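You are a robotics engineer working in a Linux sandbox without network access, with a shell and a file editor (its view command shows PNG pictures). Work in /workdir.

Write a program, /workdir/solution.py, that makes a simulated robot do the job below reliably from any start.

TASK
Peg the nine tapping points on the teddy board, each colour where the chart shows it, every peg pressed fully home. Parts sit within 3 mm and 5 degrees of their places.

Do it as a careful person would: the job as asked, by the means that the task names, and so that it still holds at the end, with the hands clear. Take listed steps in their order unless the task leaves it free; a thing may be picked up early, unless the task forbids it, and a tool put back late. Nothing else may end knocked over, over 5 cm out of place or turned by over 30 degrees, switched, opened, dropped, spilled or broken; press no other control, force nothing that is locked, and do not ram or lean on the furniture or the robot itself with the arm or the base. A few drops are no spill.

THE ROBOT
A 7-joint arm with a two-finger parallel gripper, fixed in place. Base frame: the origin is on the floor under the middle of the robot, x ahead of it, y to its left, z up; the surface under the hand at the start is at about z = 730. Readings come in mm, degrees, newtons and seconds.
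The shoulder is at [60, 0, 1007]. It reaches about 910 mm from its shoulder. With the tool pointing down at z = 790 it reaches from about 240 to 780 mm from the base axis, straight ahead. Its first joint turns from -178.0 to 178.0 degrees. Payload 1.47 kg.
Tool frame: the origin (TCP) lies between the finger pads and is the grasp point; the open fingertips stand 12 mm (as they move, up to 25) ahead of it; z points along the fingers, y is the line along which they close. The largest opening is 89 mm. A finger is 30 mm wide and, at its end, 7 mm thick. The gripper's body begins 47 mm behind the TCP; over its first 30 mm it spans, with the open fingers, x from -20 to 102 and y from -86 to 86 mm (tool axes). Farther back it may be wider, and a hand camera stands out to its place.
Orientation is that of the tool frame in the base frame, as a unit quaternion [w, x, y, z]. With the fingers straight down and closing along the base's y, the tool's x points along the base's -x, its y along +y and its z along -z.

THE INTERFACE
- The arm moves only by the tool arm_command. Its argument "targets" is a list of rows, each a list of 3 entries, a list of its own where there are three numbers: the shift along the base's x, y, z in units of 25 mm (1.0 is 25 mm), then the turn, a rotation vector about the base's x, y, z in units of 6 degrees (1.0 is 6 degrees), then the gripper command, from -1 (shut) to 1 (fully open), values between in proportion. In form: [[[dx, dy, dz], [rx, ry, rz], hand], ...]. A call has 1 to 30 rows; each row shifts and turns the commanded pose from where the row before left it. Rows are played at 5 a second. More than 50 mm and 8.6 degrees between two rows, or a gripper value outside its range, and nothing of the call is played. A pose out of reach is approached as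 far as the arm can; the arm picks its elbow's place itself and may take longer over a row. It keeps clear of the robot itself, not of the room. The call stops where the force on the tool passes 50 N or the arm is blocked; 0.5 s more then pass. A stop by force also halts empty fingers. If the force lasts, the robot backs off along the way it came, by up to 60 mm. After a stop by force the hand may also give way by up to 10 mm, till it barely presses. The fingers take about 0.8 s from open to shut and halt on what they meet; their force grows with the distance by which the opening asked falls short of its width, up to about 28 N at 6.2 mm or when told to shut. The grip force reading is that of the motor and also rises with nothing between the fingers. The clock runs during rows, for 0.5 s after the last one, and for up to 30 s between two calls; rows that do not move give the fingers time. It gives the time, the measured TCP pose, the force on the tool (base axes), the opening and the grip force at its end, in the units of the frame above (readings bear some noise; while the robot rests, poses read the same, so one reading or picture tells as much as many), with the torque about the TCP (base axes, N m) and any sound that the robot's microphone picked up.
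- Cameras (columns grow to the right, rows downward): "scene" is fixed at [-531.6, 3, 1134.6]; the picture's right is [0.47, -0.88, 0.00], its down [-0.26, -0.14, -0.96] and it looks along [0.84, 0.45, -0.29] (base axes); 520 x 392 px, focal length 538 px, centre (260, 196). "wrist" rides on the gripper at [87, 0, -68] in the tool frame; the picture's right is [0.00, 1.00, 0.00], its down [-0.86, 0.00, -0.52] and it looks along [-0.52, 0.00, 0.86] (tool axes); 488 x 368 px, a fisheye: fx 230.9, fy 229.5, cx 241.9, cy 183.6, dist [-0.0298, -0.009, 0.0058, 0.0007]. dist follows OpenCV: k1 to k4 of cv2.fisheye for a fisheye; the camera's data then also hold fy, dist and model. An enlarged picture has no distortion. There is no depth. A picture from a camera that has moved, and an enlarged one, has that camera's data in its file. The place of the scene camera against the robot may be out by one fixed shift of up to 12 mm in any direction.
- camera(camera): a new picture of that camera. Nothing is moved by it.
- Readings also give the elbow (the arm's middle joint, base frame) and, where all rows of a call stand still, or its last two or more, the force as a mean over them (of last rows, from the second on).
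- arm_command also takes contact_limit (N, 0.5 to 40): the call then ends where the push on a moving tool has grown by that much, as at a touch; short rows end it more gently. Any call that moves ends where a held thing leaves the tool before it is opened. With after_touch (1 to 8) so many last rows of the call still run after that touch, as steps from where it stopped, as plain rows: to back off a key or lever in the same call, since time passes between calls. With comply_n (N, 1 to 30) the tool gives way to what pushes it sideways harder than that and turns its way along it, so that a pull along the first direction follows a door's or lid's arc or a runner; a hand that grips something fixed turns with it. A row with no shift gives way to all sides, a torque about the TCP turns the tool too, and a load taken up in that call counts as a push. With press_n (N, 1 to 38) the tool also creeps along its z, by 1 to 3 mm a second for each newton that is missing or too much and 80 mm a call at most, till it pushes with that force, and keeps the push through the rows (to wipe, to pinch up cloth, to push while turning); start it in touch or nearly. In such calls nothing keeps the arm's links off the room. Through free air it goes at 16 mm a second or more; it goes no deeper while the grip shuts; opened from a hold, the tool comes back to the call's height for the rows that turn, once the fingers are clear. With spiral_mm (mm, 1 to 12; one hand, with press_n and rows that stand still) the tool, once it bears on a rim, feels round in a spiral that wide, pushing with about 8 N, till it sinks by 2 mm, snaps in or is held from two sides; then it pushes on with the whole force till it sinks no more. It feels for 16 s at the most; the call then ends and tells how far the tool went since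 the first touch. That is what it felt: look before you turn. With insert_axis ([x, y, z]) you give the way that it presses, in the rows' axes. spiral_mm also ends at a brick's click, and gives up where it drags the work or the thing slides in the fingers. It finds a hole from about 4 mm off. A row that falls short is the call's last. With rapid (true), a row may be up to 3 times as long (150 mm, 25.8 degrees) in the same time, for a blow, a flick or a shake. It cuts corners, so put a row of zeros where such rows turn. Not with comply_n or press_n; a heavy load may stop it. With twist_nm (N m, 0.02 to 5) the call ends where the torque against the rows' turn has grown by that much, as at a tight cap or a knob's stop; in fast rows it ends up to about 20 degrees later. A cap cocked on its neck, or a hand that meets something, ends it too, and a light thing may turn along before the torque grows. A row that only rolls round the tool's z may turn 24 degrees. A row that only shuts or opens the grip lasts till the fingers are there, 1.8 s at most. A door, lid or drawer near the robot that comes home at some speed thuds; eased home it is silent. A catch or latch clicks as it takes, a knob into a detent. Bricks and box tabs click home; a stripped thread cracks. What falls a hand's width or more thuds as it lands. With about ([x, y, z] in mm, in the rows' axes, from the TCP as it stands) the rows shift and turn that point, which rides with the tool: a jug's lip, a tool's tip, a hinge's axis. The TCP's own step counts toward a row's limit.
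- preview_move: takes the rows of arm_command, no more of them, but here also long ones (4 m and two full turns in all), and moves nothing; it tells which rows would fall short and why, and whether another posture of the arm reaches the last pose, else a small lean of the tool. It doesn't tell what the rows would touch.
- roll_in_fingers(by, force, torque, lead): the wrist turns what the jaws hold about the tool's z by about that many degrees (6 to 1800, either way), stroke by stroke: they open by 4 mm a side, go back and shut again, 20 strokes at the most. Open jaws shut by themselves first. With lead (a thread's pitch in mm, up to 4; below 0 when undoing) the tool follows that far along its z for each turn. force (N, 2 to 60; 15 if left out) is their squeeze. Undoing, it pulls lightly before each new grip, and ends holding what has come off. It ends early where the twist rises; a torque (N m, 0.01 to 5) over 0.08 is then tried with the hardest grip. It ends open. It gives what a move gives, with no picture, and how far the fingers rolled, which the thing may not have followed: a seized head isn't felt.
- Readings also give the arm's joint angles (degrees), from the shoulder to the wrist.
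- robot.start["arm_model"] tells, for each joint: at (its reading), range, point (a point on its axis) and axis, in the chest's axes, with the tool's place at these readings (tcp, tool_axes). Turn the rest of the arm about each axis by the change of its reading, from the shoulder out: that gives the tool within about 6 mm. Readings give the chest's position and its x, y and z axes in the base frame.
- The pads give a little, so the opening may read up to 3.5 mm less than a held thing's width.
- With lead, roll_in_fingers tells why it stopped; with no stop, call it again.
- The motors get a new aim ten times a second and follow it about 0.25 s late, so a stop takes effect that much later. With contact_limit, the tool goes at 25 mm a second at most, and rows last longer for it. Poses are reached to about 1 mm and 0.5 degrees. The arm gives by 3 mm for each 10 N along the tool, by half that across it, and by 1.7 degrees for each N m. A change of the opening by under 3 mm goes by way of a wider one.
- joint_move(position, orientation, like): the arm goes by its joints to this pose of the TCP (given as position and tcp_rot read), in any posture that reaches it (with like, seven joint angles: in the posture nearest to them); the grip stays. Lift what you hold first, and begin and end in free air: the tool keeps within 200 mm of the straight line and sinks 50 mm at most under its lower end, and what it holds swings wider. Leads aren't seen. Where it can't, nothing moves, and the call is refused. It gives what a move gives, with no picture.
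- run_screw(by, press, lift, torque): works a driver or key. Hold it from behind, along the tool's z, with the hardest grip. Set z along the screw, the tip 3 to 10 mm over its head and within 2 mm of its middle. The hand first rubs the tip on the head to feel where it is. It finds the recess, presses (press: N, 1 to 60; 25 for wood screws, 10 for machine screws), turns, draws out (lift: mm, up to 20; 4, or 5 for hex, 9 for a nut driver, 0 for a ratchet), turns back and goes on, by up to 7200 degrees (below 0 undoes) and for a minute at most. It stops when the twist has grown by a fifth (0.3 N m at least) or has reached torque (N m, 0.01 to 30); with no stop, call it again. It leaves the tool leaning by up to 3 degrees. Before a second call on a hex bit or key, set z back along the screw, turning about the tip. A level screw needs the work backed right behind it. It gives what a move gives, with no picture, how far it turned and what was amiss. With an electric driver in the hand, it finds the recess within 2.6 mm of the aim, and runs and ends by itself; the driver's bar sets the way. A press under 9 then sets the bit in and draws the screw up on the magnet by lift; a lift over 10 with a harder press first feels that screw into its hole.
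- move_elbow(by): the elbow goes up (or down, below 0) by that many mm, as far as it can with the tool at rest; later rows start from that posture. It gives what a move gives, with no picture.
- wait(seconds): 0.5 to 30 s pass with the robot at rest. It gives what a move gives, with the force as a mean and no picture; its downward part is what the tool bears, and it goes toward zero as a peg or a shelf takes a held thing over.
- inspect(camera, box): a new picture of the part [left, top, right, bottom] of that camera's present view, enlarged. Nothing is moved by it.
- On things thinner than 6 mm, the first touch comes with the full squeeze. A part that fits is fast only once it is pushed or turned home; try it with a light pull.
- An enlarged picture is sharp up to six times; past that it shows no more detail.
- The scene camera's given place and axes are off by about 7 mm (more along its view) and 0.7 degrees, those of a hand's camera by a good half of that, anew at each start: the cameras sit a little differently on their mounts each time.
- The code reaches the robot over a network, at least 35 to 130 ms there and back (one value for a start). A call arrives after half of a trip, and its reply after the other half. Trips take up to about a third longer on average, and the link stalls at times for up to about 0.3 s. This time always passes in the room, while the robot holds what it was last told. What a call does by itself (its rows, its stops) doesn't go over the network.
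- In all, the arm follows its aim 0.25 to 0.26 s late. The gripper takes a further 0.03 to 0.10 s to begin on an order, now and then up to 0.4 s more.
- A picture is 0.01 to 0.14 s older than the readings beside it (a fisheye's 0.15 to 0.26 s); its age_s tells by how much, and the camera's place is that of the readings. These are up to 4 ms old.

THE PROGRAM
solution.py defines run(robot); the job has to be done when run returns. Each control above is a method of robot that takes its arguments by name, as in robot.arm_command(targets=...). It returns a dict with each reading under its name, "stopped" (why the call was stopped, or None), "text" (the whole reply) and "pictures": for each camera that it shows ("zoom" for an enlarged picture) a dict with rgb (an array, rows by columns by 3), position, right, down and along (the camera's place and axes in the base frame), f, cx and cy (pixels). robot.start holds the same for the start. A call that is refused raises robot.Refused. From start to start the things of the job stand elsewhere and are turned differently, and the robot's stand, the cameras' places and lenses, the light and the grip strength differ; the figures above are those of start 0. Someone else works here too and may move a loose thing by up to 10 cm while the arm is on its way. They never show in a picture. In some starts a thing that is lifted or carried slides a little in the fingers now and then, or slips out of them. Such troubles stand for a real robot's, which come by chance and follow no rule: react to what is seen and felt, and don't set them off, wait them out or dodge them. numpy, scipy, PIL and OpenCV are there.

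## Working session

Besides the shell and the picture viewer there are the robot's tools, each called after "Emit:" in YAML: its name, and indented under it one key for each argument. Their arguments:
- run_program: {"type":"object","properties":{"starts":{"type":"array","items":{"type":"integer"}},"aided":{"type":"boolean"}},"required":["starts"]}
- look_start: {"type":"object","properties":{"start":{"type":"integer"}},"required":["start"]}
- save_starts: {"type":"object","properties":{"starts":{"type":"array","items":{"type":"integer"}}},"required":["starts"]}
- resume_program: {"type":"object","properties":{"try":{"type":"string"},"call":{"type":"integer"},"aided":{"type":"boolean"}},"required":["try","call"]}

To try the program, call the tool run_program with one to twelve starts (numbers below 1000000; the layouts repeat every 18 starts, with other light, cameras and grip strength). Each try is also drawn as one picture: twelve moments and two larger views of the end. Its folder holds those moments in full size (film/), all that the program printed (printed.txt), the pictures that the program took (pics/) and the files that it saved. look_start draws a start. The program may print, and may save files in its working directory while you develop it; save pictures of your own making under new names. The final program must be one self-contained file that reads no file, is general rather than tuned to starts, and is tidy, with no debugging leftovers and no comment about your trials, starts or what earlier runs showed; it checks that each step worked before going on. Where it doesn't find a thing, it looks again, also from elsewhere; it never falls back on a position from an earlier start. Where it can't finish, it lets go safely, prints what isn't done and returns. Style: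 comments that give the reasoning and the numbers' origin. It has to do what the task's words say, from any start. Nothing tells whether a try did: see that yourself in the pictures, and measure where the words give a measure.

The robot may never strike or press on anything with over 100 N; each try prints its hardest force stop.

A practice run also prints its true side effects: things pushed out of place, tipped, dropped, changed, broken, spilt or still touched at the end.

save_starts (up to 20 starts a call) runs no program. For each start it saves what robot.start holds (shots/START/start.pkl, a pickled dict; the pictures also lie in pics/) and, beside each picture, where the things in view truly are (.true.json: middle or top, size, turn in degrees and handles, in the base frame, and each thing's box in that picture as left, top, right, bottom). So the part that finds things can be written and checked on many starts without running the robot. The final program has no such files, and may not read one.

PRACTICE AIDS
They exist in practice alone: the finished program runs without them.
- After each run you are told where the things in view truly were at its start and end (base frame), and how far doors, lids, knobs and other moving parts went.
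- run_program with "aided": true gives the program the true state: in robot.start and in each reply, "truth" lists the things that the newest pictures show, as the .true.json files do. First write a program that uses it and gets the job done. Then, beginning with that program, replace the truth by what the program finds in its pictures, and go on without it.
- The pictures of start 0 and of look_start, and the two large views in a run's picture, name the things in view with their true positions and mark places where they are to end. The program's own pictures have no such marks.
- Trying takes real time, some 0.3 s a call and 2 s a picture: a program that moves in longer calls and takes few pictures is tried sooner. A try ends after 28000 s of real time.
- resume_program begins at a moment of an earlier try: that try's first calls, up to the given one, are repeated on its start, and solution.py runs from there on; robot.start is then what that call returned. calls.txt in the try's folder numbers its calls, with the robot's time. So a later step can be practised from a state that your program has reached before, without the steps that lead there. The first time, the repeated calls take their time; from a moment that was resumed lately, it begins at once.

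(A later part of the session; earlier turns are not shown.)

```bash
cd /workdir && cat dev/src/20_space.py dev/src/60_plan.py
```

```text
# ------------------------------------------------------------ room to move in
FINGER_END, FINGER_HALF = 25.0, 15.0    # the nearly shut fingers, in tool axes
HAND_CAMERA = np.array([87.0, 0.0, -68.0])


def hand_shape(gap):
    """The hand as balls (x, y, z, radius) in tool axes, after the task's
    figures and pictures of it from the front and the side.  The pads, which
    work closest to other things, are points along their edges."""
    inner = gap / 2
    half = [(x, inner + y, FINGER_END, 0) for x in np.linspace(-13.5, 13.5, 10) for y in (0, 7)]
    half += [(x, inner + y, z, 0) for x in (-FINGER_HALF, FINGER_HALF) for y in (0, 7)
             for z in (23.5, 20.5, 17, 13, 9, 4, -2, -8, -14)]
    half += [(x, inner + 14.5, z, 0) for x in (-8, -3, 3, 8) for z in (14, 9, 3, -4, -12)]  # pad's backing
    half += [(x, inner + 7, z, 7) for x in (-9, 9) for z in (-22, -33)]     # knuckle
    half += [(0, inner + 24, -39, 12), (0, inner + 43, -50, 10)]            # linkage
    half += [(x, y, -59, 14) for x in (-10, 15) for y in (13, 39)]          # body
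    half += [(0, 22, -90, 34), (0, 18, -125, 39)]
    half += [(-52, y, z, 5) for y in (5, 15) for z in (-89, -103, -117)]    # box at its back
    half += [(x, 7, z, 9) for x, z in ((84, -82), (96, -75), (104, -88), (91, -95))]  # camera
    half = np.array(half, float)
    # The camera's bracket, the flange, and the wrist in whichever way it points.
    middle = [(65, 0, -108, 12), (0, 0, -170, 55), (0, 0, -247, 120)]
    return np.vstack([half, half * [1, -1, 1, 1], middle])


def peg_shape(peg):
    """A peg as balls."""
    return np.array([[*(peg.head + s * peg.axis), r] for s, r in
                     ((-2, HEAD_R), (2, HEAD_R), (14, STEM_R), (TIP - STEM_R, STEM_R))])


def corner_distance(a, b):
    """Distance from a corner, given those from its two sides; below 0 inside."""
    return np.hypot(np.maximum(a, 0), np.maximum(b, 0)) + np.minimum(np.maximum(a, b), 0)


def box_distance(points, box):
    x, y, z = np.moveaxis(np.abs((points - box.middle) @ box.axes) - box.half, -1, 0)
    return corner_distance(corner_distance(x + box.corner, y + box.corner) - box.corner, z)


def peg_distance(points, peg):
    offset = points - peg.head
    lengthwise = offset @ peg.axis
    radial = np.sqrt(np.maximum(dot(offset, offset) - lengthwise ** 2, 0))
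    return np.minimum(corner_distance(np.abs(lengthwise) - HEAD_L / 2, radial - HEAD_R),
                      corner_distance(np.abs(lengthwise - TIP + STEM_L / 2) - STEM_L / 2, radial - STEM_R))


class Table:
    """What is known to stand on the table."""

    def __init__(self, origin, yaw):
        self.set_board(origin, yaw)
        self.white = None           # the colour of the board's rings in the hand camera
        self.chart = None           # Box
        self.clutter = []           # Boxes: the strips and other low things
        self.pegs = {}              # colour: Peg, loose or in the board

    def set_board(self, origin, yaw):
        self.origin, self.yaw, self.axes = np.array(origin, float), yaw, turn(UP, yaw)
        self.z = self.origin[2] - BOARD[2]
        self.board = Box(self.at(0, 0, -BOARD[2] / 2), self.axes, BOARD / 2)

    def at(self, x, y, z=0.0):
        """Base coordinates of board coordinates."""
        return self.origin + np.stack(np.broadcast_arrays(x, y, z), -1) @ self.axes.T

    def on_board(self, points):
        """Board coordinates of base coordinates."""
        return (points - self.origin) @ self.axes

    def boxes(self):
        # The charts of this table and its wall begin some way behind the board.
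        # Till the chart is found, that limit is drawn at the board's very edge.
        limit = 170 if self.chart is None else 360
        back = Box(self.at(0, limit + 500), self.axes, np.array([2000, 500, 2000]))
        return [self.board, back] + self.clutter + ([self.chart] if self.chart else [])

    def distance(self, points):
        """From points to the nearest thing other than a peg."""
        return np.min([box_distance(points, box) for box in self.boxes()], 0)

    def clearance(self, places, tools, shape, without=(), far=40.0):
        """Least distance, up to `far`, from a shape at each pose to anything."""
        points = (places[:, None] + shape[:, :3] @ np.swapaxes(tools, 1, 2)).reshape(-1, 3)
        radius = np.tile(shape[:, 3], len(places))
        foot = points[:, 2] - radius
        room = np.minimum(foot - self.z, far)
        for box in self.boxes():
            near = np.flatnonzero(foot < box.middle[2] + np.abs(box.axes[2]) @ box.half + far)
            room[near] = np.minimum(room[near], box_distance(points[near], box) - radius[near])
        low = np.flatnonzero(foot < self.origin[2] + HEAD_L + STEM_L + far)
        for colour, peg in self.pegs.items():
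            if colour not in without:
                near = low[norm(points[low] - peg.head) < far + TIP + radius[low]]
                room[near] = np.minimum(room[near], peg_distance(points[near], peg) - radius[near])
        return room.reshape(len(places), -1).min(1)

    def hidden(self, eyes, target, without=()):
        """For each eye, whether something stands between it and a point."""
        ways = unit(eyes - target)
        probe = np.array([[0, 0, s, 0] for s in (12, 20, 30, 42, 56, 80, 120)], float)
        tools = np.stack([*across(ways), ways], -1)
        return self.clearance(np.tile(target, (len(eyes), 1)), tools, probe, without) < 4


def find_path(arm, table, goal, shape, without=()):
    """Rows from the present pose to a goal: straight if that is clear, else
    higher up, else by way of the open space over the board's near half."""
    start = (arm.place, arm.tool)
    ends = table.clearance(np.array([start[0], goal[0]]), np.array([start[1], goal[1]]), shape, without)
    wanted = min(14.0, ends.min() - 1)
    routes = []
    for rise in (0, 25, 60, 120):
        first, last = (start[0] + rise * UP, start[1]), (goal[0] + rise * UP, goal[1])
        routes.append([first, last])
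        for x, y in ((0, -40), (-130, -90), (130, -90), (0, -170)):
            between = table.at(x, y)
            between[2] = max(first[0][2], last[0][2])
            routes.append([first, (between, start[1]), (between, goal[1]), last])
            halfway = arm.sweep(first, last)[1]
            routes.append([first, (between, halfway[len(halfway) // 2]), last])
    best = None
    for route in routes:
        stops = [start] + route + [goal]
        legs = [arm.sweep(a, b) for a, b in zip(stops, stops[1:])
                if norm(a[0] - b[0]) + norm(a[1] - b[1]).sum() > 1e-6] or [arm.sweep(start, goal)]
        places, tools = (np.concatenate(part) for part in zip(*legs))
        # Rows lie up to 45 mm apart, so two more poses between them are checked.
        before = np.vstack([start[0], places[:-1]])
        room = min(table.clearance(places + part * (before - places), tools, shape, without).min()
                   for part in (0, 1 / 3, 2 / 3))
        # The robot may start in a pose that the plans would avoid: such rows
        # count only once it has left them.
        unfit = np.isinf(arm.strain(places, tools))
        if np.isinf(arm.strain(start[0][None], start[1][None])[0]):
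            unfit &= np.cumsum(~unfit) > 0
        fault = max(0, wanted - room) + 2 * unfit.sum()
        if room > min(3.0, wanted) and (best is None or fault < best[0]):
            best = (fault, places, tools)
            if fault == 0:
                break
    if best is None:
        raise Trouble("no clear path")
    return best[1:]


def travel(arm, table, place, tool, held=None, without=(), within=5.0):
    """Takes the hand, and the peg that it may hold (in tool axes), to within some mm of a pose."""
    shape = hand_shape(max(arm.gap, (arm.grip + 1) * FULL_GAP / 2))
    if held is not None:
        shape = np.vstack([shape, peg_shape(held)])

    def go(*goal):
        if not arm.follow(*find_path(arm, table, goal, shape, without), rest=2):
            raise Trouble("stopped on the way: " + str(arm.reading["stopped"]))

    # A twisted shoulder can meet the robot's stand.  It is put right high over
    # the board, where the hand has room to swing.
    for limit in (100, 40):
        if arm.twist() > limit:
            go(table.at(0, -60, 200), orientation(np.zeros(3), table.yaw + 270))
            arm.untwist()
        go(place, tool)
        if norm(arm.place - place) < within and norm(turn_between(arm.tool, tool)) < 0.6 * within:
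            return
    arm.missed.append((place, tool))
    raise Trouble("the arm fell short of its pose")


def find_view(arm, table, target, distance, prefer, without=(), spread=0.0):
    """A pose from which the hand camera sees a point from that distance.

    prefer(rays, tools) gives the cost of looking along each ray.  The part of
    the picture that the fingers leave free reaches from 36 degrees behind the
    tool's z to 13 before it; `spread` degrees of it are kept round the point.
    """
    size, heading = grid((15, 30, 45), range(0, 360, 45))
    leans = np.vstack([np.zeros(3), size[:, None] * turn(UP, heading)[:, :, 0]])
    bearings = np.unique(np.clip([-26, -12, 2], min(-12, spread - 36), max(-12, 13 - spread)))
    lean, spin, bearing = grid(range(len(leans)), range(0, 360, 15), bearings)
    tools = orientation(leans[lean.astype(int)], spin)
    rays = apply(tools, turn(Y, bearing)[:, :, 2])
    places = target - distance * rays - apply(tools, HAND_CAMERA)
    cost = (arm.strain(places, tools) + prefer(rays, tools)
            + norm(turn_between(arm.tool, tools)) / 90 + norm(places - arm.place) / 400)
    order = np.argsort(cost)[:np.isfinite(cost).sum()]
    for first in range(0, len(order), 100):
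        some = order[first:first + 100]
        good = table.clearance(places[some], tools[some], hand_shape(30)) > 18
        if target[2] < table.origin[2] + HEAD_L + STEM_L:      # nothing hides a high point
            good &= ~table.hidden(target - distance * rays[some], target, without)
        if good.any():
            return places[some[good][0]], tools[some[good][0]]
    raise Trouble("no pose to look from")


def along(ray, slack=12.0):
    """A preference for views along a ray."""
    return lambda rays, tools: (angle(rays, unit(ray)) / slack) ** 2


# ---------------------------------------------------------------------- grips
PLAY = 8.0                          # the fingers open by so much more than the peg's width
FINGER_ROOM = 2.5                   # left between the fingertips and the board
BACK_OFF = 45.0                     # from a grip to the pose before it

# The peg in tool axes, the tool in the peg's axes, and the width between the pads.
Grips = namedtuple("Grips", "head axis tool width cost")


def pad_reach(heads, axes):
    """How far the pads reach from the middle of a held head toward its stem."""
    return FINGER_HALF * np.abs(axes[..., 0]) + FINGER_END * axes[..., 2] - dot(heads, axes)


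def side_grips():
    """Grips across the head: good if its straight part lies well inside the pads."""
    slant, x, z = grid(np.arange(-142.5, 143, 7.5), np.arange(-12, 13, 3), np.arange(14.5, 29, 1.5))
    heads, axes = np.stack([x, 0 * x, z], 1), turn(Y, slant)[:, :, 2]
    line = heads[:, None] + np.arange(DOME - HEAD_L / 2 + 0.25, HEAD_L / 2, 0.5)[:, None] * axes[:, None]
    inside = np.minimum(FINGER_HALF - np.abs(line[..., 0]), FINGER_END - line[..., 2])
    length = 0.5 * np.clip(inside / 3, 0, 1).sum(1)
    # Pointing away from the hand camera, the stem hides behind the head.
    hidden = np.minimum(3, (beyond(angle(axes, unit(heads - HAND_CAMERA)), 48, 180) / 10) ** 2)
    cost = (beyond(length, 10, 99) / 2) ** 2 + (x / 14) ** 2 + (slant / 60) ** 2 + hidden
    return [a[length > 6] for a in (heads, axes, turn(Y, -slant), 0 * x + 2 * HEAD_R, cost)]


def askew_grips():
    """Grips for a lying peg with no room at its sides: from end to end, or at
    an angle, where the pads hold it by two corners or turn it square."""
    skew, lean, x, z = grid([a for a in range(0, 360, 5) if a % 180], range(-30, 31, 15),
                            np.arange(-10, 11, 2.5), (17, 20))
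    frames = turn(Y, lean) @ turn(UP, skew)
    # The corners of the peg's outline: along it, across it, and their radius.
    corners = np.array([(DOME - HEAD_L / 2, HEAD_R - DOME, DOME), (HEAD_L / 2, HEAD_R, 0), (TIP - 2, STEM_R - 2, 2)])
    corners = np.vstack([corners, corners * [1, -1, 1]])
    touched = []
    for way in (-1, 1):
        points = apply(frames[:, None], corners * [1, 1, 0]) + way * corners[:, 2:] * Y
        reach = way * points[..., 1]
        nearest = (reach > reach.max(1, keepdims=True) - 0.01)[..., None]
        touched.append((points * nearest).sum(1) / nearest.sum(1))
    middle = np.stack([x, 0 * x, z], 1)
    heads, half = middle - (touched[1] + touched[0]) / 2, (touched[1] - touched[0]) / 2
    inside = np.minimum(FINGER_HALF - np.abs(x) - np.abs(half[:, 0]), FINGER_END - z - np.abs(half[:, 2]))
    # The more slanted the line between the two corners, the likelier they slip.
    cost = 7 + (beyond(inside, 7, 99) / 2) ** 2 + (angle(unit(half), Y) / 25) ** 2
    good = (inside > 1.5) & (np.abs(heads[:, 0]) < FINGER_HALF - 3)
    return [a[good] for a in (heads, frames[..., 0], np.swapaxes(frames[..., [1, 2, 0]], 1, 2),
                              np.round(2 * half[:, 1]), cost)]


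GRIPS = Grips(*map(np.concatenate, zip(side_grips(), askew_grips())))


def one_grip(held, width):
    """The grip on a peg that is held."""
    aside = Y if held.axis[1] == 0 else unit(np.cross(UP, held.axis))
    tool = np.array([np.cross(aside, held.axis), aside, held.axis])
    return Grips(*(np.array([part]) for part in (*held, tool, width, 0.0)))


def way_out(tools):
    """The most upward direction in which the open fingers can leave a peg."""
    return unit(UP - tools[..., 2:, 1] * tools[..., 1])


class Site:
    """A place for a peg, and for each grip and each roll about the peg's axis
    the hand's pose there and its cost.  Room is checked only when asked for."""

    def __init__(self, arm, table, colour, peg, seat=False, grips=GRIPS):
        self.table, self.colour, self.peg, self.seat, self.grips = table, colour, peg, seat, grips
        level, other = across(peg.axis)
        rolls = np.arange(0, 360, 15) if angle(peg.axis, -UP) < 60 else np.add.outer(
            range(0, 360, 90), (-37, -26, -16, -8, 0, 8, 16, 26, 37)).ravel()
        self.tools = (turn(peg.axis, rolls) @ np.stack([-other, level, peg.axis], 1))[None] @ grips.tool[:, None]
        self.places = peg.head - apply(self.tools, grips.head[:, None])
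        self.costs = np.zeros(self.places.shape[:2])
        if seat:
            # Pads that reach past the head leave it proud, to be pressed home
            # afterwards.  The stem stands by itself from about half its length on.
            proud = np.maximum(0, pad_reach(grips.head, grips.axis) + FINGER_ROOM - HEAD_L / 2)[:, None]
            self.places += proud[..., None] * UP
            self.costs += np.where(proud > 7, np.inf, 2 * (proud > 0) + (proud / 3.5) ** 2)
        up = self.tools[..., 2, :]
        lean = np.degrees(np.arccos(np.clip(-up[..., 2], -1, 1)))
        lowest = (self.places[..., 2] + FINGER_END * up[..., 2] - 13.5 * np.abs(up[..., 0])
                  - ((grips.width[:, None] + PLAY) / 2 + 7) * np.abs(up[..., 1]))
        under = table.origin[2] if (np.abs(table.on_board(peg.head)[:2]) < BOARD[:2] / 2 - 15).all() else table.z
        self.costs[(lean > 62) | (lowest < under + 1.2)] = np.inf
        some = np.isfinite(self.costs)
        self.costs[some] += (lean[some] / 40) ** 2 + np.maximum(
            *(arm.strain(self.places[some] + rise * UP, self.tools[some]) for rise in (0, BACK_OFF)))
        self.checked = np.zeros(len(grips.cost), bool)
        if seat and any(peg_distance(peg.head, p) < HEAD_R for c, p in table.pegs.items() if c != colour):
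            self.costs[:] = np.inf

    def check(self, some):
        """Adds the cost of little room, at the peg and on the way to it."""
        some = some[~self.checked[some]]
        self.checked[some] = True
        for width in np.unique(self.grips.width[some]):
            same = some[self.grips.width[some] == width]
            which, rolls = np.nonzero(np.isfinite(self.costs[same]))
            if not len(rolls):
                continue
            places, tools = self.places[same[which], rolls], self.tools[same[which], rolls]
            # The first test is for touching; the others, begun a little higher so
            # that the surface under the peg doesn't count, are for a margin.
            room = np.array([self.table.clearance(places + rise * way_out(tools), tools,
                                                  hand_shape(width + PLAY), [self.colour], far=7)
                             for rise in (0, 3, 12, 26, BACK_OFF)])
            self.costs[same[which], rolls] += np.where(
                room.min(0) < 1.2, np.inf, (beyond(room[1:].min(0), 6, 99) / 1.6) ** 2)

    def pose(self, grip, like):
        """The best pose for a grip; of equal ones, the nearest to an orientation."""
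        roll = np.argmin(self.costs[grip] + norm(turn_between(like, self.tools[grip])) / 200)
        return self.places[grip, roll], self.tools[grip, roll]


def site_as_held(arm, table, colour, peg, seat, held):
    """The Site for putting a peg somewhere as it is held; None if that can't be done."""
    site = Site(arm, table, colour, peg, seat, one_grip(held, arm.gap))
    site.check(np.array([0]))
    return site if np.isfinite(site.costs).any() else None


def best_grip(source, goal, under=np.inf):
    """(cost, index) of the best grip that works at two sites, if it costs less than `under`."""
    while True:
        costs = GRIPS.cost + source.costs.min(1) + goal.costs.min(1)
        order = np.argsort(costs)[:(costs < under).sum()]
        if not len(order):
            return np.inf, None
        unchecked = order[~(source.checked & goal.checked)[order]]
        if order[0] not in unchecked:
            return costs[order[0]], order[0]
        source.check(unchecked[:16])
        goal.check(unchecked[:16][np.isfinite(source.costs[unchecked[:16]].min(1))])


def resting_places(table, colour):
    """Poses in which a peg can lie or stand on the board, clear of its edges,
    its holes and other pegs."""
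    others = [peg for c, peg in table.pegs.items() if c != colour]
    for x, y in ((0, -95), (55, -5), (-45, -95), (45, -105), (20, 70)):
        lying = [Peg(table.at(x, y, HEAD_R), axis) for axis in turn(UP, np.arange(0, 360, 45))[:, :, 0]]
        for peg in lying + [Peg(table.at(x, y, TIP), -UP)]:
            if all(peg_distance(peg_shape(peg)[:, :3], other).min() > 22 for other in others):
                yield peg


def plan(arm, table, colour, seat, detour):
    """(cost, grip, source, goal) for a peg's next move.  The goal is its seat;
    or, where a grip that can take it up can't put it in, a place to lay it
    down and grip it anew, which costs `detour` more."""
    source, seat = Site(arm, table, colour, table.pegs[colour]), Site(arm, table, colour, seat, seat=True)
    best = (*best_grip(source, seat), source, seat)
    if best[0] > detour + 4:
        for peg in resting_places(table, colour):
            rest = Site(arm, table, colour, peg)
            second, _ = best_grip(rest, seat, best[0] - detour)
            if np.isfinite(second):
                first, grip = best_grip(source, rest, best[0] - detour - second)
                if grip is not None:
                    best = (first + second + detour, grip, source, rest)
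    return best
```

```bash
cd /workdir && cat dev/src/70_job.py
```

```text
# -------------------------------------------------------------------- the job
SURE = 0.14         # from close by, a peg's outline scores 0.17 or more, other things under 0.12
CARRY = 32.0        # over the board: 10 mm above the heads of the pegs in it
HOVER = 13.0        # from this height the hand camera sees the stem's end against the white ring
LEAST_GAP = 2 * HEAD_R - 3.5        # the opening reads no less than this with a head between the pads
TRIES = 8           # for each peg; a lying one takes three moves without any mishap
# Where to look for pegs, in board axes: round the board, then farther out.
NEAR_FIELDS = ((-170, -110), (-170, 110), (10, 170), (200, 110), (200, -110), (10, -170))
FAR_FIELDS = ((0, 0), (-330, -100), (-330, 120), (340, 170), (370, 0), (340, -150))


class Job:
    def __init__(self, robot):
        self.robot, self.arm = robot, Arm(robot)
        self.eyes = Eyes(robot, self.arm)
        self.table = None
        self.points = {}            # colour: the name of its point, after the chart
        self.home = set()           # colours that are pressed home
        self.tries = dict.fromkeys(HUES, 0)
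        self.held = None            # the Peg in the fingers, in tool axes

    def hole(self, colour):
        return self.table.at(*POINTS[self.points[colour]])

    def seat(self, colour):
        """A peg as it has to end."""
        return Peg(self.hole(colour) + HEAD_L / 2 * UP, -UP)

    # ------------------------------------------------------------- looking
    def look(self, target, distance, radius, prefer, without=()):
        spread = min(24.0, np.degrees(radius / distance))
        pose = find_view(self.arm, self.table, target, distance, prefer, without, spread)
        travel(self.arm, self.table, *pose, self.held, within=20)
        return self.eyes.enlarged(target, radius)

    def look_twice(self, target, distance, radius, without=()):
        """Two views of a place, aslant and far enough apart to tell depth.  The
        lanes beside the board are best seen along their length."""
        views = []

        def prefer(rays, tools):
            cost = (beyond(angle(rays, -UP), 27, 40) / 6) ** 2 + (rays @ self.table.axes[:, 0] / 0.5) ** 2
            return cost + sum((beyond(angle(rays, unit(target - v.eye)), 48, 180) / 8) ** 2 for v in views)

        for _ in range(2):
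            views.append(self.look(target, distance, radius, prefer, without))
        return views

    def survey(self, fields):
        views = []
        for x, y in fields:
            try:
                views += self.look_twice(self.table.at(x, y, 5), 290, 170, HUES)
            except Trouble as trouble:
                print(f"no view of the field at ({x:.0f}, {y:.0f}): {trouble}")
        return views

    def find_board(self):
        """Looks down from high up, first where the start's pictures suggest."""
        level = np.array([*self.arm.shoulder[:2], TABLE_Z + BOARD[2]])
        hints = [spot_board(View(picture), level + 150 * X, 750) for picture in self.robot.start["pictures"].values()]
        away = max(hints, key=lambda hint: hint[0])[1] - level
        for heading in np.degrees(np.arctan2(away[1], away[0])) + np.array([0, -50, 50, -100, 100, -150, 150]):
            out = turn(UP, heading)[:, 0]
            supposed = Table(level + 520 * out, heading - 90)
            try:
                travel(self.arm, supposed, *find_view(self.arm, supposed, supposed.origin, 430, along(0.45 * out - UP)))
            except Trouble:
                continue
            score, origin, yaw = spot_board(self.eyes.whole(), supposed.origin, 350)
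            if score > 0.6:
                self.table = Table(origin, yaw)
                return
        raise Trouble("the board was not found")

    def measure_board(self):
        """Views with the hand turned and leant in different ways, which tells the
        camera's errors from the board's place."""
        views, used = [], []

        def prefer(rays, tools):
            return (beyond(angle(rays, -UP), 0, 30) / 8) ** 2 + sum(
                (beyond(norm(turn_between(tool, tools)), 80, 180) / 20) ** 2
                + (beyond(angle(tools[:, :, 2], tool[:, 2]), 25, 180) / 12) ** 2 for tool in used[-2:])

        for count in range(1, 7):
            views.append(self.look(self.table.at(-5, 18), 290, 135, prefer))
            used.append(self.arm.tool)
            try:
                if count >= 3:
                    self.eyes.mount = calibrate(views, self.table, self.eyes.mount)
                    return views
            except Trouble as trouble:
                print(f"{trouble}; looking again")
        raise Trouble("the board could not be measured")

    def track_board(self):
        """The board is loose: looks whether it has been pushed."""
        table = self.table
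        score, origin, yaw = spot_board(self.look(table.origin, 340, 260, along(-UP, 25)), table.origin, 130)
        if score > 0.6 and norm(origin - table.origin) + 2 * norm(turn_between(table.axes, turn(UP, yaw))) > 4:
            self.move_board(origin, yaw)

    def move_board(self, origin, yaw):
        self.table.set_board(origin, yaw)
        self.table.pegs.update({colour: self.seat(colour) for colour in self.home})

    def find_chart(self):
        """The chart stands behind the bear's head."""
        for x, distance in ((-60, 340), (0, 400), (-140, 380), (80, 380)):
            try:
                view = self.look(self.table.at(x, 290, 110), distance, 0.68 * distance,
                                 along(self.table.axes @ [0, 0.75, -0.66], 20))
                self.table.chart, self.points = read_chart(view, self.table)
                return
            except Trouble as trouble:
                print(f"{trouble}; looking again")
        raise Trouble("the chart could not be read")

    def prepare(self):
        self.arm.aim_fingers(2 * HEAD_R + PLAY)
        if self.arm.twist() > 40:
            self.arm.untwist()
        self.find_board()
        table, views = self.table, self.measure_board()
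        table.white = ring_white(views, table)
        self.find_chart()
        views += self.survey(NEAR_FIELDS)
        self.eyes.mount = calibrate(views, table, self.eyes.mount)
        table.clutter = find_strips(views, table)
        table.clutter += find_clutter(views, table)
        leads = {colour: possible_pegs(views, table, colour, table.at(20, 0), 380) for colour in HUES}
        table.pegs = {colour: found[0][1] for colour, found in leads.items() if found}
        # All pegs are in the way of the hand, so doubts are cleared before any is touched.
        for colour, found in leads.items():
            if not found or (len(found) > 1 and found[1][0] > found[0][0] - 0.1):
                try:
                    self.locate(colour, [peg for _, peg in found])
                except Trouble as trouble:
                    print(f"{colour}: {trouble}")

    def guesses(self, colour, leads, near):
        """Places to look for a peg: the likely ones, then round about, then everywhere."""
        table = self.table
        yield from leads
        for point in near:
            views = self.survey([table.on_board(point)[:2]])
            yield from (peg for _, peg in possible_pegs(views, table, colour, point, 190))
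        for fields in (NEAR_FIELDS, FAR_FIELDS):
            yield from (peg for _, peg in possible_pegs(self.survey(fields), table, colour, table.at(20, 0), 480))

    def locate(self, colour, leads, near=()):
        """Measures a peg from close by; gives the evidence of it."""
        table = self.table
        table.pegs.pop(colour, None)
        for guess in self.guesses(colour, leads, [*near, *(peg.head for peg in leads[:1])]):
            table.pegs[colour] = guess
            try:
                views = self.look_twice(guess.head, 170, 52, [colour])
            except Trouble:
                continue
            for score, peg in possible_pegs(views, table, colour, guess.head, 36):
                if score > SURE:
                    # Any other peg that was thought to be in this very place is not.
                    for other in [c for c, p in table.pegs.items() if c != colour and norm(p.head - peg.head) < HEAD_R]:
                        del table.pegs[other]
                        self.home.discard(other)
                    table.pegs[colour] = peg
                    return [Evidence(view, colour, table) for view in views]
        table.pegs.pop(colour, None)
        raise Trouble("the peg was not found")

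    # ------------------------------------------------------------ handling
    def in_hand(self):
        """The held peg in the base frame."""
        return Peg(self.arm.place + self.arm.tool @ self.held.head, self.arm.tool @ self.held.axis)

    def height(self):
        """Of the held peg's lowest point over the board's top; below 0 in a hole."""
        shape = peg_shape(self.in_hand())
        return (shape[:, 2] - shape[:, 3]).min() - self.table.origin[2]

    def pose_for(self, head, axis, tool):
        """The pose nearest to an orientation that gives the held peg this place and axis."""
        now = tool @ self.held.axis
        tool = turn(unit(np.cross(now, axis)), angle(now, axis)) @ tool
        return head - tool @ self.held.head, tool

    def grasp(self, colour, place, tool, width, evidence):
        arm, peg, out = self.arm, self.table.pegs[colour], way_out(tool)
        arm.aim_fingers(width + PLAY)
        travel(arm, self.table, place + BACK_OFF * out, tool)
        # Someone may have moved the peg while the arm was on its way.  The fingers
        # may hide it from this view, so every third try goes ahead regardless.
        last = Evidence(self.eyes.enlarged(peg.head, 40), colour, self.table)
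        _, seen = fit_peg(evidence + [last], peg, 1.0)
        if fit_peg([last], seen, 0.7)[0] < SURE / 2 and self.tries[colour] % 3:
            raise Trouble("the peg is no longer where it was")
        place = place + seen.head - peg.head
        arm.move(place + 24 * out, tool)
        if arm.move(place, tool, step=3, contact_limit=4):
            arm.settle(place, tool)
        elif norm(arm.place - place) < 2.5:     # a fingertip on the table
            arm.shift(out)
        else:
            arm.missed.append((place, tool))
            raise Trouble("the fingers met something on the way down")
        arm.set_fingers(0)
        if not LEAST_GAP < arm.gap < width + 2.5:
            raise Trouble(f"the fingers shut to {arm.gap:.1f} mm instead of {width:.0f}")
        self.held = Peg((seen.head - arm.place) @ arm.tool, seen.axis @ arm.tool)
        if arm.gap < 2 * HEAD_R + 2.5:          # the pads have centred the head and turned it square
            self.held = Peg(self.held.head * [1, 0, 1], unit(self.held.axis * [1, 0, 1]))

    def lift(self):
        """Slowly at first, for the stem may be in a hole."""
        arm = self.arm
        if not (arm.shift(STEM_L * UP, step=3.5, contact_limit=10) and arm.shift(max(0, CARRY - self.height()) * UP)):
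            raise Trouble("the peg did not come up: " + str(arm.reading["stopped"]))

    def let_go(self, colour):
        """Lessens the load, opens a little and rises clear."""
        arm = self.arm
        if arm.force[2] > 5:        # half of it: to take off all might draw the peg up
            arm.shift(0.15 * arm.force[2] * UP)
        if self.held is not None:
            self.table.pegs[colour] = self.seat(colour) if colour in self.home else self.in_hand()
        self.held = None
        if arm.grip < -0.9:
            arm.set_fingers(max(arm.gap, 2 * HEAD_R) + PLAY - 1)
        clear = self.table.origin[2] + CARRY + FINGER_END + 10
        if arm.place[2] < clear:
            arm.shift(18 * way_out(arm.tool), step=6)
            arm.shift(max(0, clear - arm.place[2]) * UP)

    def hover(self, colour, site, grip):
        """Takes the held peg over a site and some way down, and measures from both
        heights how it now sits in the fingers.  Gives the upper view."""
        arm, table = self.arm, self.table
        place, tool = site.pose(grip, arm.tool)
        shape = peg_shape(Peg(place + tool @ self.held.head, tool @ self.held.axis))
        place = place + (table.origin[2] + CARRY - (shape[:, 2] - shape[:, 3]).min()) * UP
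        travel(arm, table, place, tool, self.held, [colour])
        shots = []
        for drop in (0, CARRY - HOVER):
            if drop and not arm.shift(-drop * UP, step=5, contact_limit=3):
                arm.shift(5 * UP)
            if arm.gap < LEAST_GAP:
                raise Trouble("the peg slipped out")
            view = self.eyes.enlarged(self.in_hand().head - (22 - drop) * UP, 46 - drop / 2)
            shots.append((Edges(view, table), arm.place, arm.tool))
        self.held = fit_held(shots, self.held)
        return shots[0][0].view

    def carry(self, colour, site, grip):
        """Brings the held peg over a site, by another pose if it has slid so far
        that the planned one can't be trusted.  Gives a view of the site."""
        for _ in range(3):
            view = self.hover(colour, site, grip)
            if norm(self.held.head - site.grips.head[grip]) < 4 and angle(self.held.axis, site.grips.axis[grip]) < 10:
                return view
            site, grip = site_as_held(self.arm, self.table, colour, site.peg, site.seat, self.held), 0
            if site is None:
                break
            self.lift()
        raise Trouble("the peg has slid too far in the fingers")

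    def put_down(self, colour, peg):
        arm = self.arm
        place, tool = self.pose_for(*peg, arm.tool)
        if arm.move(place + 4 * UP, tool, contact_limit=3):
            arm.shift(-10 * UP, step=1, contact_limit=1.5)
        self.let_go(colour)

    def enter(self, hole, spiral):
        """Puts the stem's end into a hole; tells whether it went in.  From 4 mm
        deep on, the hole's ribs brake it."""
        arm = self.arm
        place, tool = self.pose_for(hole + (TIP + 4) * UP, -UP, arm.tool)
        if arm.move(place, tool, contact_limit=4):
            arm.settle(place, tool)
            arm.shift(-10 * UP, step=1.5, contact_limit=4)
        if -4 < self.height() < 8:
            arm.press(5, spiral_mm=spiral)
        return self.height() <= -4

    def insert(self, colour, site, grip):
        arm, table = self.arm, self.table
        for spiral in (5, 8):
            view, hole = self.carry(colour, site, grip), self.hole(colour)
            # Measured in the same picture as the peg, the hole shares its errors.
            ring = find_ring(view, hole, 6) if angle(unit(view.eye - hole), UP) < 50 else hole
            if ring is not None and norm(ring - hole) > 2:
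                self.move_board(table.origin + ring - hole, table.yaw)
            arm.snapped = False
            if (ring is not None or spiral > 5) and self.enter(hole if ring is None else ring, spiral):
                break
            self.lift()
            self.track_board()
            site, grip = site_as_held(arm, table, colour, self.seat(colour), True, self.held), 0
            if site is None:
                raise Trouble("the peg can't be put in as it is held")
        else:
            raise Trouble("the stem did not find the hole")
        proud = pad_reach(*self.held) + 1.5 - HEAD_L / 2
        if proud <= 0:
            self.press(colour)
        else:
            arm.ease()
            arm.shift(-max(0, STEM_L - proud + self.height()) * UP, step=1.2, contact_limit=6)
            arm.ease()
        self.let_go(colour)

    def press(self, colour):
        """Presses the held peg till it snaps home, which takes about 7 N; from
        15 N on it would slide in the fingers.  Pushing bends the arm outward,
        which jams the stem and drags the board, so it gives way between pushes."""
        arm = self.arm
        for force in (5, 10, 11, 13):
            if not arm.snapped:
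                arm.ease()
                arm.press(force)
        if arm.snapped:             # a push ends at the snap, which can come 1 mm short of the bottom
            arm.ease()
            arm.press(11)
            self.home.add(colour)

    def press_again(self, colour, evidence):
        """Grips a peg that stands in its own hole, and presses it home."""
        arm, peg, seat = self.arm, self.table.pegs[colour], self.seat(colour)
        site = Site(arm, self.table, colour, seat, seat=True)
        _, grip = best_grip(site, site)
        if grip is None:
            raise Trouble("no room to press the peg home")
        place, tool = site.pose(grip, arm.tool)
        arm.snapped = False
        self.grasp(colour, place + peg.head - seat.head, tool, GRIPS.width[grip], evidence)
        held = self.in_hand()
        if angle(held.axis, -UP) > 2.5:         # set upright about the stem's middle
            pivot = TIP - STEM_L / 2
            arm.move(*self.pose_for(held.head + pivot * (held.axis + UP), -UP, tool), contact_limit=6)
        self.press(colour)
        if self.height() < 1.2 - STEM_L:        # one that was home already makes no sound
            self.home.add(colour)
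        self.let_go(colour)

    def peg_in(self, colour):
        """One move of a peg: into its hole, or to a place with a better grip."""
        arm, table = self.arm, self.table
        evidence = self.locate(colour, [table.pegs[colour]] if colour in table.pegs else [])
        peg = table.pegs[colour]
        tip = peg.head + TIP * peg.axis - self.hole(colour)
        if norm(tip[:2]) < 2 * HOLE_R and tip[2] < -3 and angle(peg.axis, -UP) < 16:
            self.press_again(colour, evidence)
            return
        _, grip, source, goal = plan(arm, table, colour, self.seat(colour), 6 + 4 * self.tries[colour])
        if grip is None:
            raise Trouble("no room to grip the peg")
        self.grasp(colour, *source.pose(grip, arm.tool), GRIPS.width[grip], evidence)
        self.lift()
        if goal.seat:
            self.insert(colour, goal, grip)
        else:
            self.carry(colour, goal, grip)
            self.put_down(colour, goal.peg)

    def set_aside(self, colour):
        """Puts the held peg down on a free part of the board."""
        self.lift()
        for peg in resting_places(self.table, colour):
            site = site_as_held(self.arm, self.table, colour, peg, False, self.held)
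            if site is not None:
                self.carry(colour, site, 0)
                self.put_down(colour, peg)
                return
        raise Trouble("no place to put the peg down")

    def recover(self, colour):
        """After trouble: empties the hand without dropping anything, and finds a
        peg that has fallen, since it may lie in the way of the next."""
        arm = self.arm
        if self.held is not None and arm.gap > HEAD_R:
            try:
                self.set_aside(colour)
            except Trouble as trouble:
                print(f"{colour}: {trouble}")
                if arm.gap > HEAD_R:
                    arm.shift(-max(0, self.height() + BOARD[2] + 2) * UP, step=2.5, contact_limit=2)
        fallen = self.held is not None and arm.gap <= HEAD_R
        self.let_go(colour)
        if fallen:
            try:
                self.locate(colour, [], [arm.place])
            except Trouble as trouble:
                print(f"{colour}: {trouble}")

    # ---------------------------------------------------------- the order
    def next_colour(self, colours):
        """Easy pegs go first, which makes room for the awkward ones."""
        costs = {}
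        for colour in sorted(colours, key=lambda c: self.tries[c]):
            costs[colour] = 1000 + self.tries[colour]
            if colour in self.table.pegs:
                cost = plan(self.arm, self.table, colour, self.seat(colour), np.inf)[0]
                costs[colour] = min(cost, 100) + 2 * max(0, self.tries[colour] - 1)
                if costs[colour] < 2:
                    break
        return min(costs, key=costs.get)

    def check_board(self):
        """Looks at the pegs in the board; gives the colours that don't look right.
        From this far, a peg's place is told to within 3 mm."""
        views = self.look_twice(self.table.at(-10, 15, 25), 260, 125, HUES)
        fits = {colour: fit_peg([Evidence(view, colour, self.table) for view in views], self.seat(colour), 2)
                for colour in self.home}
        return {colour for colour, (score, peg) in fits.items()
                if score < 0.7 * SURE or norm(peg.head - self.seat(colour).head) > 4.5}

    def work(self):
        doubted = set()
        while True:
            colours = [colour for colour in HUES if colour not in self.home and self.tries[colour] < TRIES]
            if not colours:
                # A peg in doubt is measured from close by and pressed again, which settles it.
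                colours = sorted(self.check_board() - doubted)
                if not colours:
                    return
                print("looking closer at: " + ", ".join(colours))
                doubted.update(colours)
                self.home.difference_update(colours)
            colour = self.next_colour(colours)
            self.tries[colour] += 1
            try:
                self.peg_in(colour)
            except Trouble as trouble:
                print(f"{colour}: {trouble}")
                self.recover(colour)


def run(robot):
    job = Job(robot)
    for _ in range(3):
        try:
            if not job.points or not job.table.pegs:
                job.prepare()
            job.work()
            break
        except Trouble as trouble:
            print(trouble)
    missing = [colour for colour in HUES if colour not in job.home]
    print("not done: " + ", ".join(missing) if missing else "all nine pegs are home")
```

```bash
cd /workdir && cat dev/src/30_camera.py dev/src/40_board.py dev/src/45_chart.py
```

```text
# ------------------------------------------------------------------- pictures
class View:
    """A picture and its camera.  `mount` corrects the camera's given place
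    and axes: a shift and a rotation vector, both in its own axes."""

    def __init__(self, picture, mount=np.zeros(6)):
        self.picture, self.rgb = picture, picture["rgb"].astype(np.float32)
        self.size = np.array(self.rgb.shape[1::-1])
        self.focal = np.array([picture["f"], picture.get("fy", picture["f"])])
        # OpenCV counts from the middle of the first pixel, the robot from its corner.
        self.centre = np.array([picture["cx"], picture["cy"]]) - 0.5
        self.set_mount(mount)

    def set_mount(self, mount):
        given = np.stack([unit(self.picture[k]) for k in ("right", "down", "along")], 1)
        self.eye = np.array(self.picture["position"]) + given @ mount[:3]
        self.axes = given @ rotation(mount[3:])

    def pixels(self, points):
        local = (points - self.eye) @ self.axes
        if self.picture.get("model") == "fisheye":
            off = np.arctan2(norm(local[..., :2]), local[..., 2])
            bent = off * np.polyval([*self.picture["dist"][::-1], 1], np.minimum(off, 1.3) ** 2)
            flat = unit(local[..., :2]) * bent[..., None]
        else:
            flat = local[..., :2] / np.maximum(local[..., 2:], 1e-3)
        return self.centre + self.focal * flat

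    def covers(self, pixels, margin=0):
        return ((pixels >= margin) & (pixels <= self.size - 1 - margin)).all(-1)

    def sample(self, pixels, image=None):
        """Colours at an array of pixels with two leading axes."""
        return cv2.remap(self.rgb if image is None else image,
                         np.clip(pixels, -9, 9999).astype(np.float32), None,
                         cv2.INTER_LINEAR, borderMode=cv2.BORDER_REPLICATE)

    def box(self, points):
        """The square of the picture that holds these points."""
        pixels = self.pixels(points)
        low, high = np.clip(pixels.min(0), 0, self.size), np.clip(pixels.max(0), 0, self.size)
        half = np.clip((high - low).max() / 2, 30, self.size.min() / 2)
        middle = np.clip((low + high) / 2, half, self.size - half)
        return [float(v) for v in (*(middle - half), *(middle + half))]


class Eyes:
    """Takes the hand camera's pictures."""

    def __init__(self, robot, arm):
        self.robot, self.arm, self.mount = robot, arm, np.zeros(6)
        # The start picture, carried along with the tool, tells where a point
        # will appear, which spares a whole picture before each enlarged one.
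        self.guide = View(robot.start["pictures"]["wrist"])
        self.guide_pose = (arm.place, arm.tool)

    def whole(self, camera="wrist"):
        picture = self.robot.camera(camera=camera)["pictures"][camera]
        return View(picture, self.mount if camera == "wrist" else np.zeros(6))

    def enlarged(self, middle, radius):
        """An enlarged picture of a ball."""
        local = (middle - self.arm.place) @ self.arm.tool
        rim = local + radius * np.vstack([(a, -a) for a in across(unit(local - HAND_CAMERA))])
        box = self.guide.box(self.guide_pose[0] + rim @ self.guide_pose[1].T)
        return View(self.robot.inspect(camera="wrist", box=box)["pictures"]["zoom"], self.mount)


# Colours against the white of the board's rings, scaled to their largest part.
HUES = {"red": (1, .32, .31), "orange": (1, .53, .23), "yellow": (1, .88, .21),
        "green": (.44, 1, .53), "blue": (.27, .43, 1), "purple": (.65, .39, 1),
        "pink": (1, .60, .84), "white": (.93, .95, 1), "black": (.89, .92, 1)}
WOODS = {"stem": (1, .70, .45), "strip": (1, .70, .60)}
DARK = 0.36                         # black is darker than this part of white


def likeness(rgb, colour, pale):
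    """From 0 to 1, how well white-balanced pixels suit a peg's colour or a
    wood.  Gloss pales a colour; `pale` is the part of it that has to be left."""
    value = np.maximum(np.maximum(rgb[..., 0], rgb[..., 1]), rgb[..., 2]) + 1e-3
    tint, pure = rgb / value[..., None] - 1, np.float32({**HUES, **WOODS}[colour]) - 1
    off = tint - np.clip(tint @ pure / (pure @ pure), pale, 1.3)[..., None] * pure
    # Grain weighs more in the dark, and black mirrors the colour of what is near it.
    slack = 0.07 + 0.05 / value if colour == "black" else 0.11 + 0.015 / value
    like = 1 / (1 + (dot(off, off) / slack ** 2) ** 2)
    if colour == "black":
        return like / (1 + (value * pale ** 0.3 / DARK) ** 8)
    return like / (1 + ((0.27 if colour == "white" else 0.09) / value) ** 6)


# ------------------------------------------------------- the board, the chart
# The printed bear as ellipses (x, y, half width, half height) in board axes.
BEAR_FUR = ((0, 52, 77, 75), (0, -72, 62, 67), (-61, 116, 26, 26), (61, 116, 26, 26),
            (-72, -46, 33, 19), (72, -46, 33, 19), (-54, -123, 27, 22), (54, -123, 27, 22))
BEAR_LIGHT = ((0, -86, 31, 36), (0, 28, 26, 27), (-61, 116, 14, 14), (61, 116, 14, 14),
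              (-56, -123, 14, 11), (56, -123, 14, 11))
RING_R = 9.5                        # the white ring round each hole
HOLE_R = 5.7


def tones(rgb):
    """Brightness, redness and yellowness as logarithms, so that the light only
    adds to them.  Redness sets the fur off best and is weighted most."""
    red, green, blue = np.moveaxis(np.log(rgb + 12), -1, 0)
    return np.stack([(red + green + blue) / 10, 5 * (red - green), (green - blue) / 2], -1).astype(np.float32)


def bear(x, y):
    """The tones of the bear's picture at these board coordinates."""
    def within(ellipses):
        return np.any([np.hypot((x - a) / w, (y - b) / h) < 1 for a, b, w, h in ellipses], 0)

    rgb = np.full(x.shape + (3,), 160, np.float32)
    rgb[(np.abs(x) < BOARD[0] / 2) & (np.abs(y) < BOARD[1] / 2)] = (195, 160, 110)
    rgb[within(BEAR_FUR)] = (140, 90, 58)
    rgb[within(BEAR_LIGHT)] = (180, 140, 90)
    return tones(rgb)


def plane(origin, u, v, us, vs):
    """A grid of points on a plane: columns along u, rows along v."""
    return origin + np.multiply.outer(us, u)[None] + np.multiply.outer(vs, v)[:, None]


def flat_tones(view, points):
    """The picture laid onto a grid of points; what it doesn't show is blank."""
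    pixels = view.pixels(points)
    flat, seen = tones(view.sample(pixels)), view.covers(pixels)
    flat[~seen] = flat[seen].mean(0) if seen.any() else 0
    return flat


def best_match(image, template):
    """The highest correlation of a template, and the (column, row) of its middle."""
    _, score, _, corner = cv2.minMaxLoc(cv2.matchTemplate(image, template, cv2.TM_CCOEFF_NORMED))
    return score, np.array(corner) + (np.array(template.shape[1::-1]) - 1) / 2


def match_board(view, around, reach, step, yaws):
    """(score, origin, yaw) of the best match for the board within reach of a point."""
    ticks = np.arange(-reach - 170, reach + 171, step)
    template = bear(*np.meshgrid(np.arange(-120, 121, step), np.arange(-160, 161, step)))
    found = []
    for yaw in yaws:
        axes = turn(UP, yaw)
        score, cell = best_match(flat_tones(view, plane(around, *axes.T[:2], ticks, ticks)), template)
        found.append((score, around + axes[:, :2] @ (ticks[0] + step * cell), yaw))
    return max(found, key=lambda f: f[0])


def spot_board(view, around, reach):
    _, origin, yaw = match_board(view, around, reach, 8, range(0, 360, 9))
    return match_board(view, origin, 24, 2, yaw + np.arange(-8, 9, 2))


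def find_ring(view, guess, reach):
    """The point of the board's plane, near a guess, where a view shows an open
    hole in its white ring; None if it shows none."""
    step = 0.25
    ticks = np.arange(-reach - 12, reach + 12.01, step)
    pixels = view.pixels(plane(guess, X, Y, ticks, ticks))
    if not view.covers(pixels[len(ticks) // 2, len(ticks) // 2], 12):
        return None
    # White stands out from brown and tan best in blue; dark print is levelled off.
    flat = np.log(view.sample(pixels)[..., 2] + 12)
    flat = np.maximum(flat, np.median(flat))
    radius = np.hypot(*np.meshgrid(*[np.arange(-12, 12.01, step)] * 2))
    ring = cv2.GaussianBlur(((radius > HOLE_R) & (radius < RING_R)).astype(np.float32), (0, 0), 2)
    score, cell = best_match(flat, ring)
    if score < 0.55:                # a ring scores over 0.7, other print under 0.35
        return None
    # The ring's outer edge is the more exact one: the hole's wall blurs the inner.
    middle = guess + np.append(ticks[0] + step * cell, 0)
    ways, radii = turn(UP, np.arange(0, 360, 10))[:, :, 0], np.arange(RING_R - 1.5, RING_R + 1.5, 0.1)
    blue = view.sample(view.pixels(middle + ways[:, None] * radii[:, None]))[..., 2]
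    fall = np.maximum(-np.diff(blue, axis=1), 0) ** 3 + 1e-9
    edge = fall @ (radii[1:] + radii[:-1]) / 2 / fall.sum(1)
    fit = least_squares(lambda c: ways[:, :2] @ c[:2] + c[2] - edge, [0, 0, RING_R],
                        loss="cauchy", f_scale=0.15)
    return middle + np.append(fit.x[:2], 0)


def calibrate(views, table, mount):
    """Fits the board's pose and the hand camera's mount to the rings in views
    from different sides.  Gives the mount; the board is set in the table."""
    spots = np.array(list(POINTS.values()))
    seen = []
    for view in views:
        guide, rings = table, table.at(*spots.T)
        if view.covers(view.pixels(rings)).all():
            guide = Table(*match_board(view, table.origin, 30, 2, table.yaw + np.arange(-4, 5, 2))[1:])
        for spot in spots[angle(unit(view.eye - rings), UP) < 50]:
            ring = find_ring(view, guide.at(*spot), 6)
            if ring is not None:
                seen.append((view, spot, view.pixels(ring)))
    if len(seen) < 15:
        raise Trouble("the board's rings were not seen")

    def misfit(x):
        table.set_board(x[:3], x[3])
        for view in views:
            view.set_mount(x[4:])
        # In mm at the board; the mount is held weakly to the task's 4 mm and 0.4 degrees.
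        off = [(view.pixels(table.at(*spot)) - pixel) / view.focal * norm(table.origin - view.eye)
               for view, spot, pixel in seen]
        return np.concatenate(off + [0.15 * x[4:] / [4, 4, 4, 0.4, 0.4, 0.4]])

    fit = least_squares(misfit, [*table.origin, table.yaw, *mount], loss="soft_l1", f_scale=0.3)
    if np.median(np.abs(misfit(fit.x))) > 0.5:
        raise Trouble("the board's rings do not fit its pattern")
    return fit.x[4:]


def ring_white(views, table):
    """The colour that white has in this light, from the board's rings."""
    rings = table.at(*np.array(list(POINTS.values())).T)[:, None] + 7.6 * turn(UP, np.arange(0, 360, 30))[:, :, 0]
    return np.median([view.sample(view.pixels(rings)) for view in views], (0, 1, 2))


def read_chart(view, table):
    """Finds the chart by its picture of the board; gives its Box and, for each
    colour, the name of the point that has a dot of it."""
    def panel(poses):
        axes = turn(UP, table.yaw + poses[:, 2]) @ turn(X, -CHART_LEAN)
        return table.at(poses[:, 0], poses[:, 1], -BOARD[2]), axes

    def printed(poses, x, y):
        # The picture has 0.92 of the board's size and lies on the sheet's left half.
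        foot, axes = panel(poses)
        return foot[:, None] + np.stack([0.92 * x - 99, 0 * x, 0.92 * y + 157.5], 1) @ np.swapaxes(axes, 1, 2)

    spots = np.array(list(POINTS.values()), float)
    x, y = grid(np.arange(-116, 117, 8), np.arange(-156, 157, 8))
    bare = np.hypot(x[:, None] - spots[:, 0], y[:, None] - spots[:, 1]).min(1) > 17
    x, y = x[bare], y[bare]
    template = unit((bear(x, y) - bear(x, y).mean(0)).ravel())
    picture = tones(cv2.GaussianBlur(view.rgb, (0, 0), 2))

    def score(poses, _=None):
        shown = view.sample(view.pixels(printed(poses, x, y)), picture)
        return unit((shown - shown.mean(1, keepdims=True)).reshape(len(poses), -1)) @ template

    poses = np.stack(grid(range(-160, 241, 16), range(170, 341, 14), (-14, 0, 14)), 1)
    start = poses[np.argmax(np.concatenate([score(part) for part in np.array_split(poses, 8)]))]
    match, pose = climb(score, start, np.array([10, 10, 6]), rounds=12, count=80)
    x, y = grid((-4, 0, 4), (-4, 0, 4))
    pixels = view.pixels(np.concatenate([printed(pose[None], a + x, b + y) for a, b in spots]))
    if match < 0.8 or not view.covers(pixels).all():
        raise Trouble("the chart was not seen")
    # The sheet leans out of the light, so its brightest dots set the level.
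    dots = np.median(view.sample(pixels), 1) / table.white
    dots /= np.sort(dots.max(1))[-2]
    like = np.array([likeness(dots, colour, 0.8) for colour in HUES])
    colours, places = linear_sum_assignment(-np.log(like + 1e-6))
    if like[colours, places].min() < 0.05:
        raise Trouble("the chart's colours were not made out")
    foot, axes = panel(pose[None])
    return (Box(foot[0] + axes[0] @ (CHART * [0, 0.5, 0.5]), axes[0], CHART / 2),
            {list(HUES)[c]: list(POINTS)[p] for c, p in zip(colours, places)})


def find_strips(views, table):
    """Boxes for the brown strips, one on each side of the board, from the step
    between brown and grey along their outlines."""
    browns = [np.float32(likeness(cv2.GaussianBlur(view.rgb, (0, 0), 1) / table.white, "strip", 0.6))
              for view in views]
    outward = np.repeat([X, -X, Y, -Y], (9, 9, 3, 3), 0)
    lengthwise = np.concatenate([np.linspace(-0.9, 0.9, n) for n in (9, 9, 3, 3)])
    rim = (outward + lengthwise[:, None] * np.cross(UP, outward)) * STRIP / 2

    def score(poses, part):
        axes = np.swapaxes(turn(UP, table.yaw + poses[:, 2]), 1, 2)
        feet, ways = table.at(poses[:, :1], poses[:, 1:2], -BOARD[2]) + rim @ axes, outward @ axes
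        steps = seen = 0
        for view, brown in zip(views, browns):
            # A side that faces the eye ends at its foot, any other at its top.
            edge = feet + (dot(ways, view.eye - feet) < 0)[..., None] * STRIP[2] * UP
            inner, outer = (view.pixels(edge + way * (1.2 + 8 * part) * ways) for way in (-1, 1))
            covered = view.covers(inner) & view.covers(outer)
            steps += covered * (view.sample(inner, brown) - view.sample(outer, brown))
            seen += covered
        return (steps / np.maximum(seen, 1)).mean(1)

    strips = []
    for side in (-1, 1):
        poses = np.stack(grid(side * np.arange(135, 270, 10), range(-120, 141, 16), range(-24, 25, 8)), 1)
        _, pose = climb(score, poses[np.argmax(score(poses, 1))], np.array([5, 9, 4]))
        if score(pose[None], 1)[0] > 0.3:       # a strip scores about 0.7
            strips.append(Box(table.at(*pose[:2], STRIP[2] / 2 - BOARD[2]), turn(UP, table.yaw + pose[2]), STRIP / 2))
    return strips


def find_clutter(views, table):
    """Boxes round the other things, which are brightly coloured, wider than a
    peg and no higher than a strip: where every view shows colour at that height."""
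    step, ticks = 2.0, np.arange(-440, 441, 2.0)
    points = plane(table.at(0, 0, STRIP[2] - BOARD[2] - 4), X, Y, ticks, ticks)
    coloured, seen = np.zeros((2, *points.shape[:2]))
    for view in views:
        pixels = view.pixels(points)
        rgb = view.sample(pixels) / table.white
        coloured += view.covers(pixels) & (rgb.min(-1) + 0.03 < 0.72 * rgb.max(-1))
        seen += view.covers(pixels)
    mask = ((coloured > 0.7 * seen) & (table.distance(points) > 10)).astype(np.uint8)
    for action, size in ((cv2.MORPH_OPEN, 2), (cv2.MORPH_CLOSE, 5)):    # specks go, lettering fills
        mask = cv2.morphologyEx(mask, action, np.ones((size, size), np.uint8))
    boxes = []
    for contour in cv2.findContours(mask, cv2.RETR_EXTERNAL, cv2.CHAIN_APPROX_SIMPLE)[0]:
        middle, size, yaw = cv2.minAreaRect(contour)
        size, area = step * np.array(size), step ** 2 * cv2.contourArea(contour)
        if 36 < size.min() < 100 and area > 0.6 * size.prod():
            # What the corners lack tells their radius.  Rims are duller: 3 mm more.
            corner = min(np.sqrt(max(size.prod() - area, 0) / (4 - np.pi)), size.min() / 2)
            place = np.append(points[0, 0, :2] + step * np.array(middle), table.z + STRIP[2] / 2)
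            boxes.append(Box(place, turn(UP, yaw), np.append(size / 2 + 3, STRIP[2] / 2), corner + 3))
    return boxes
```

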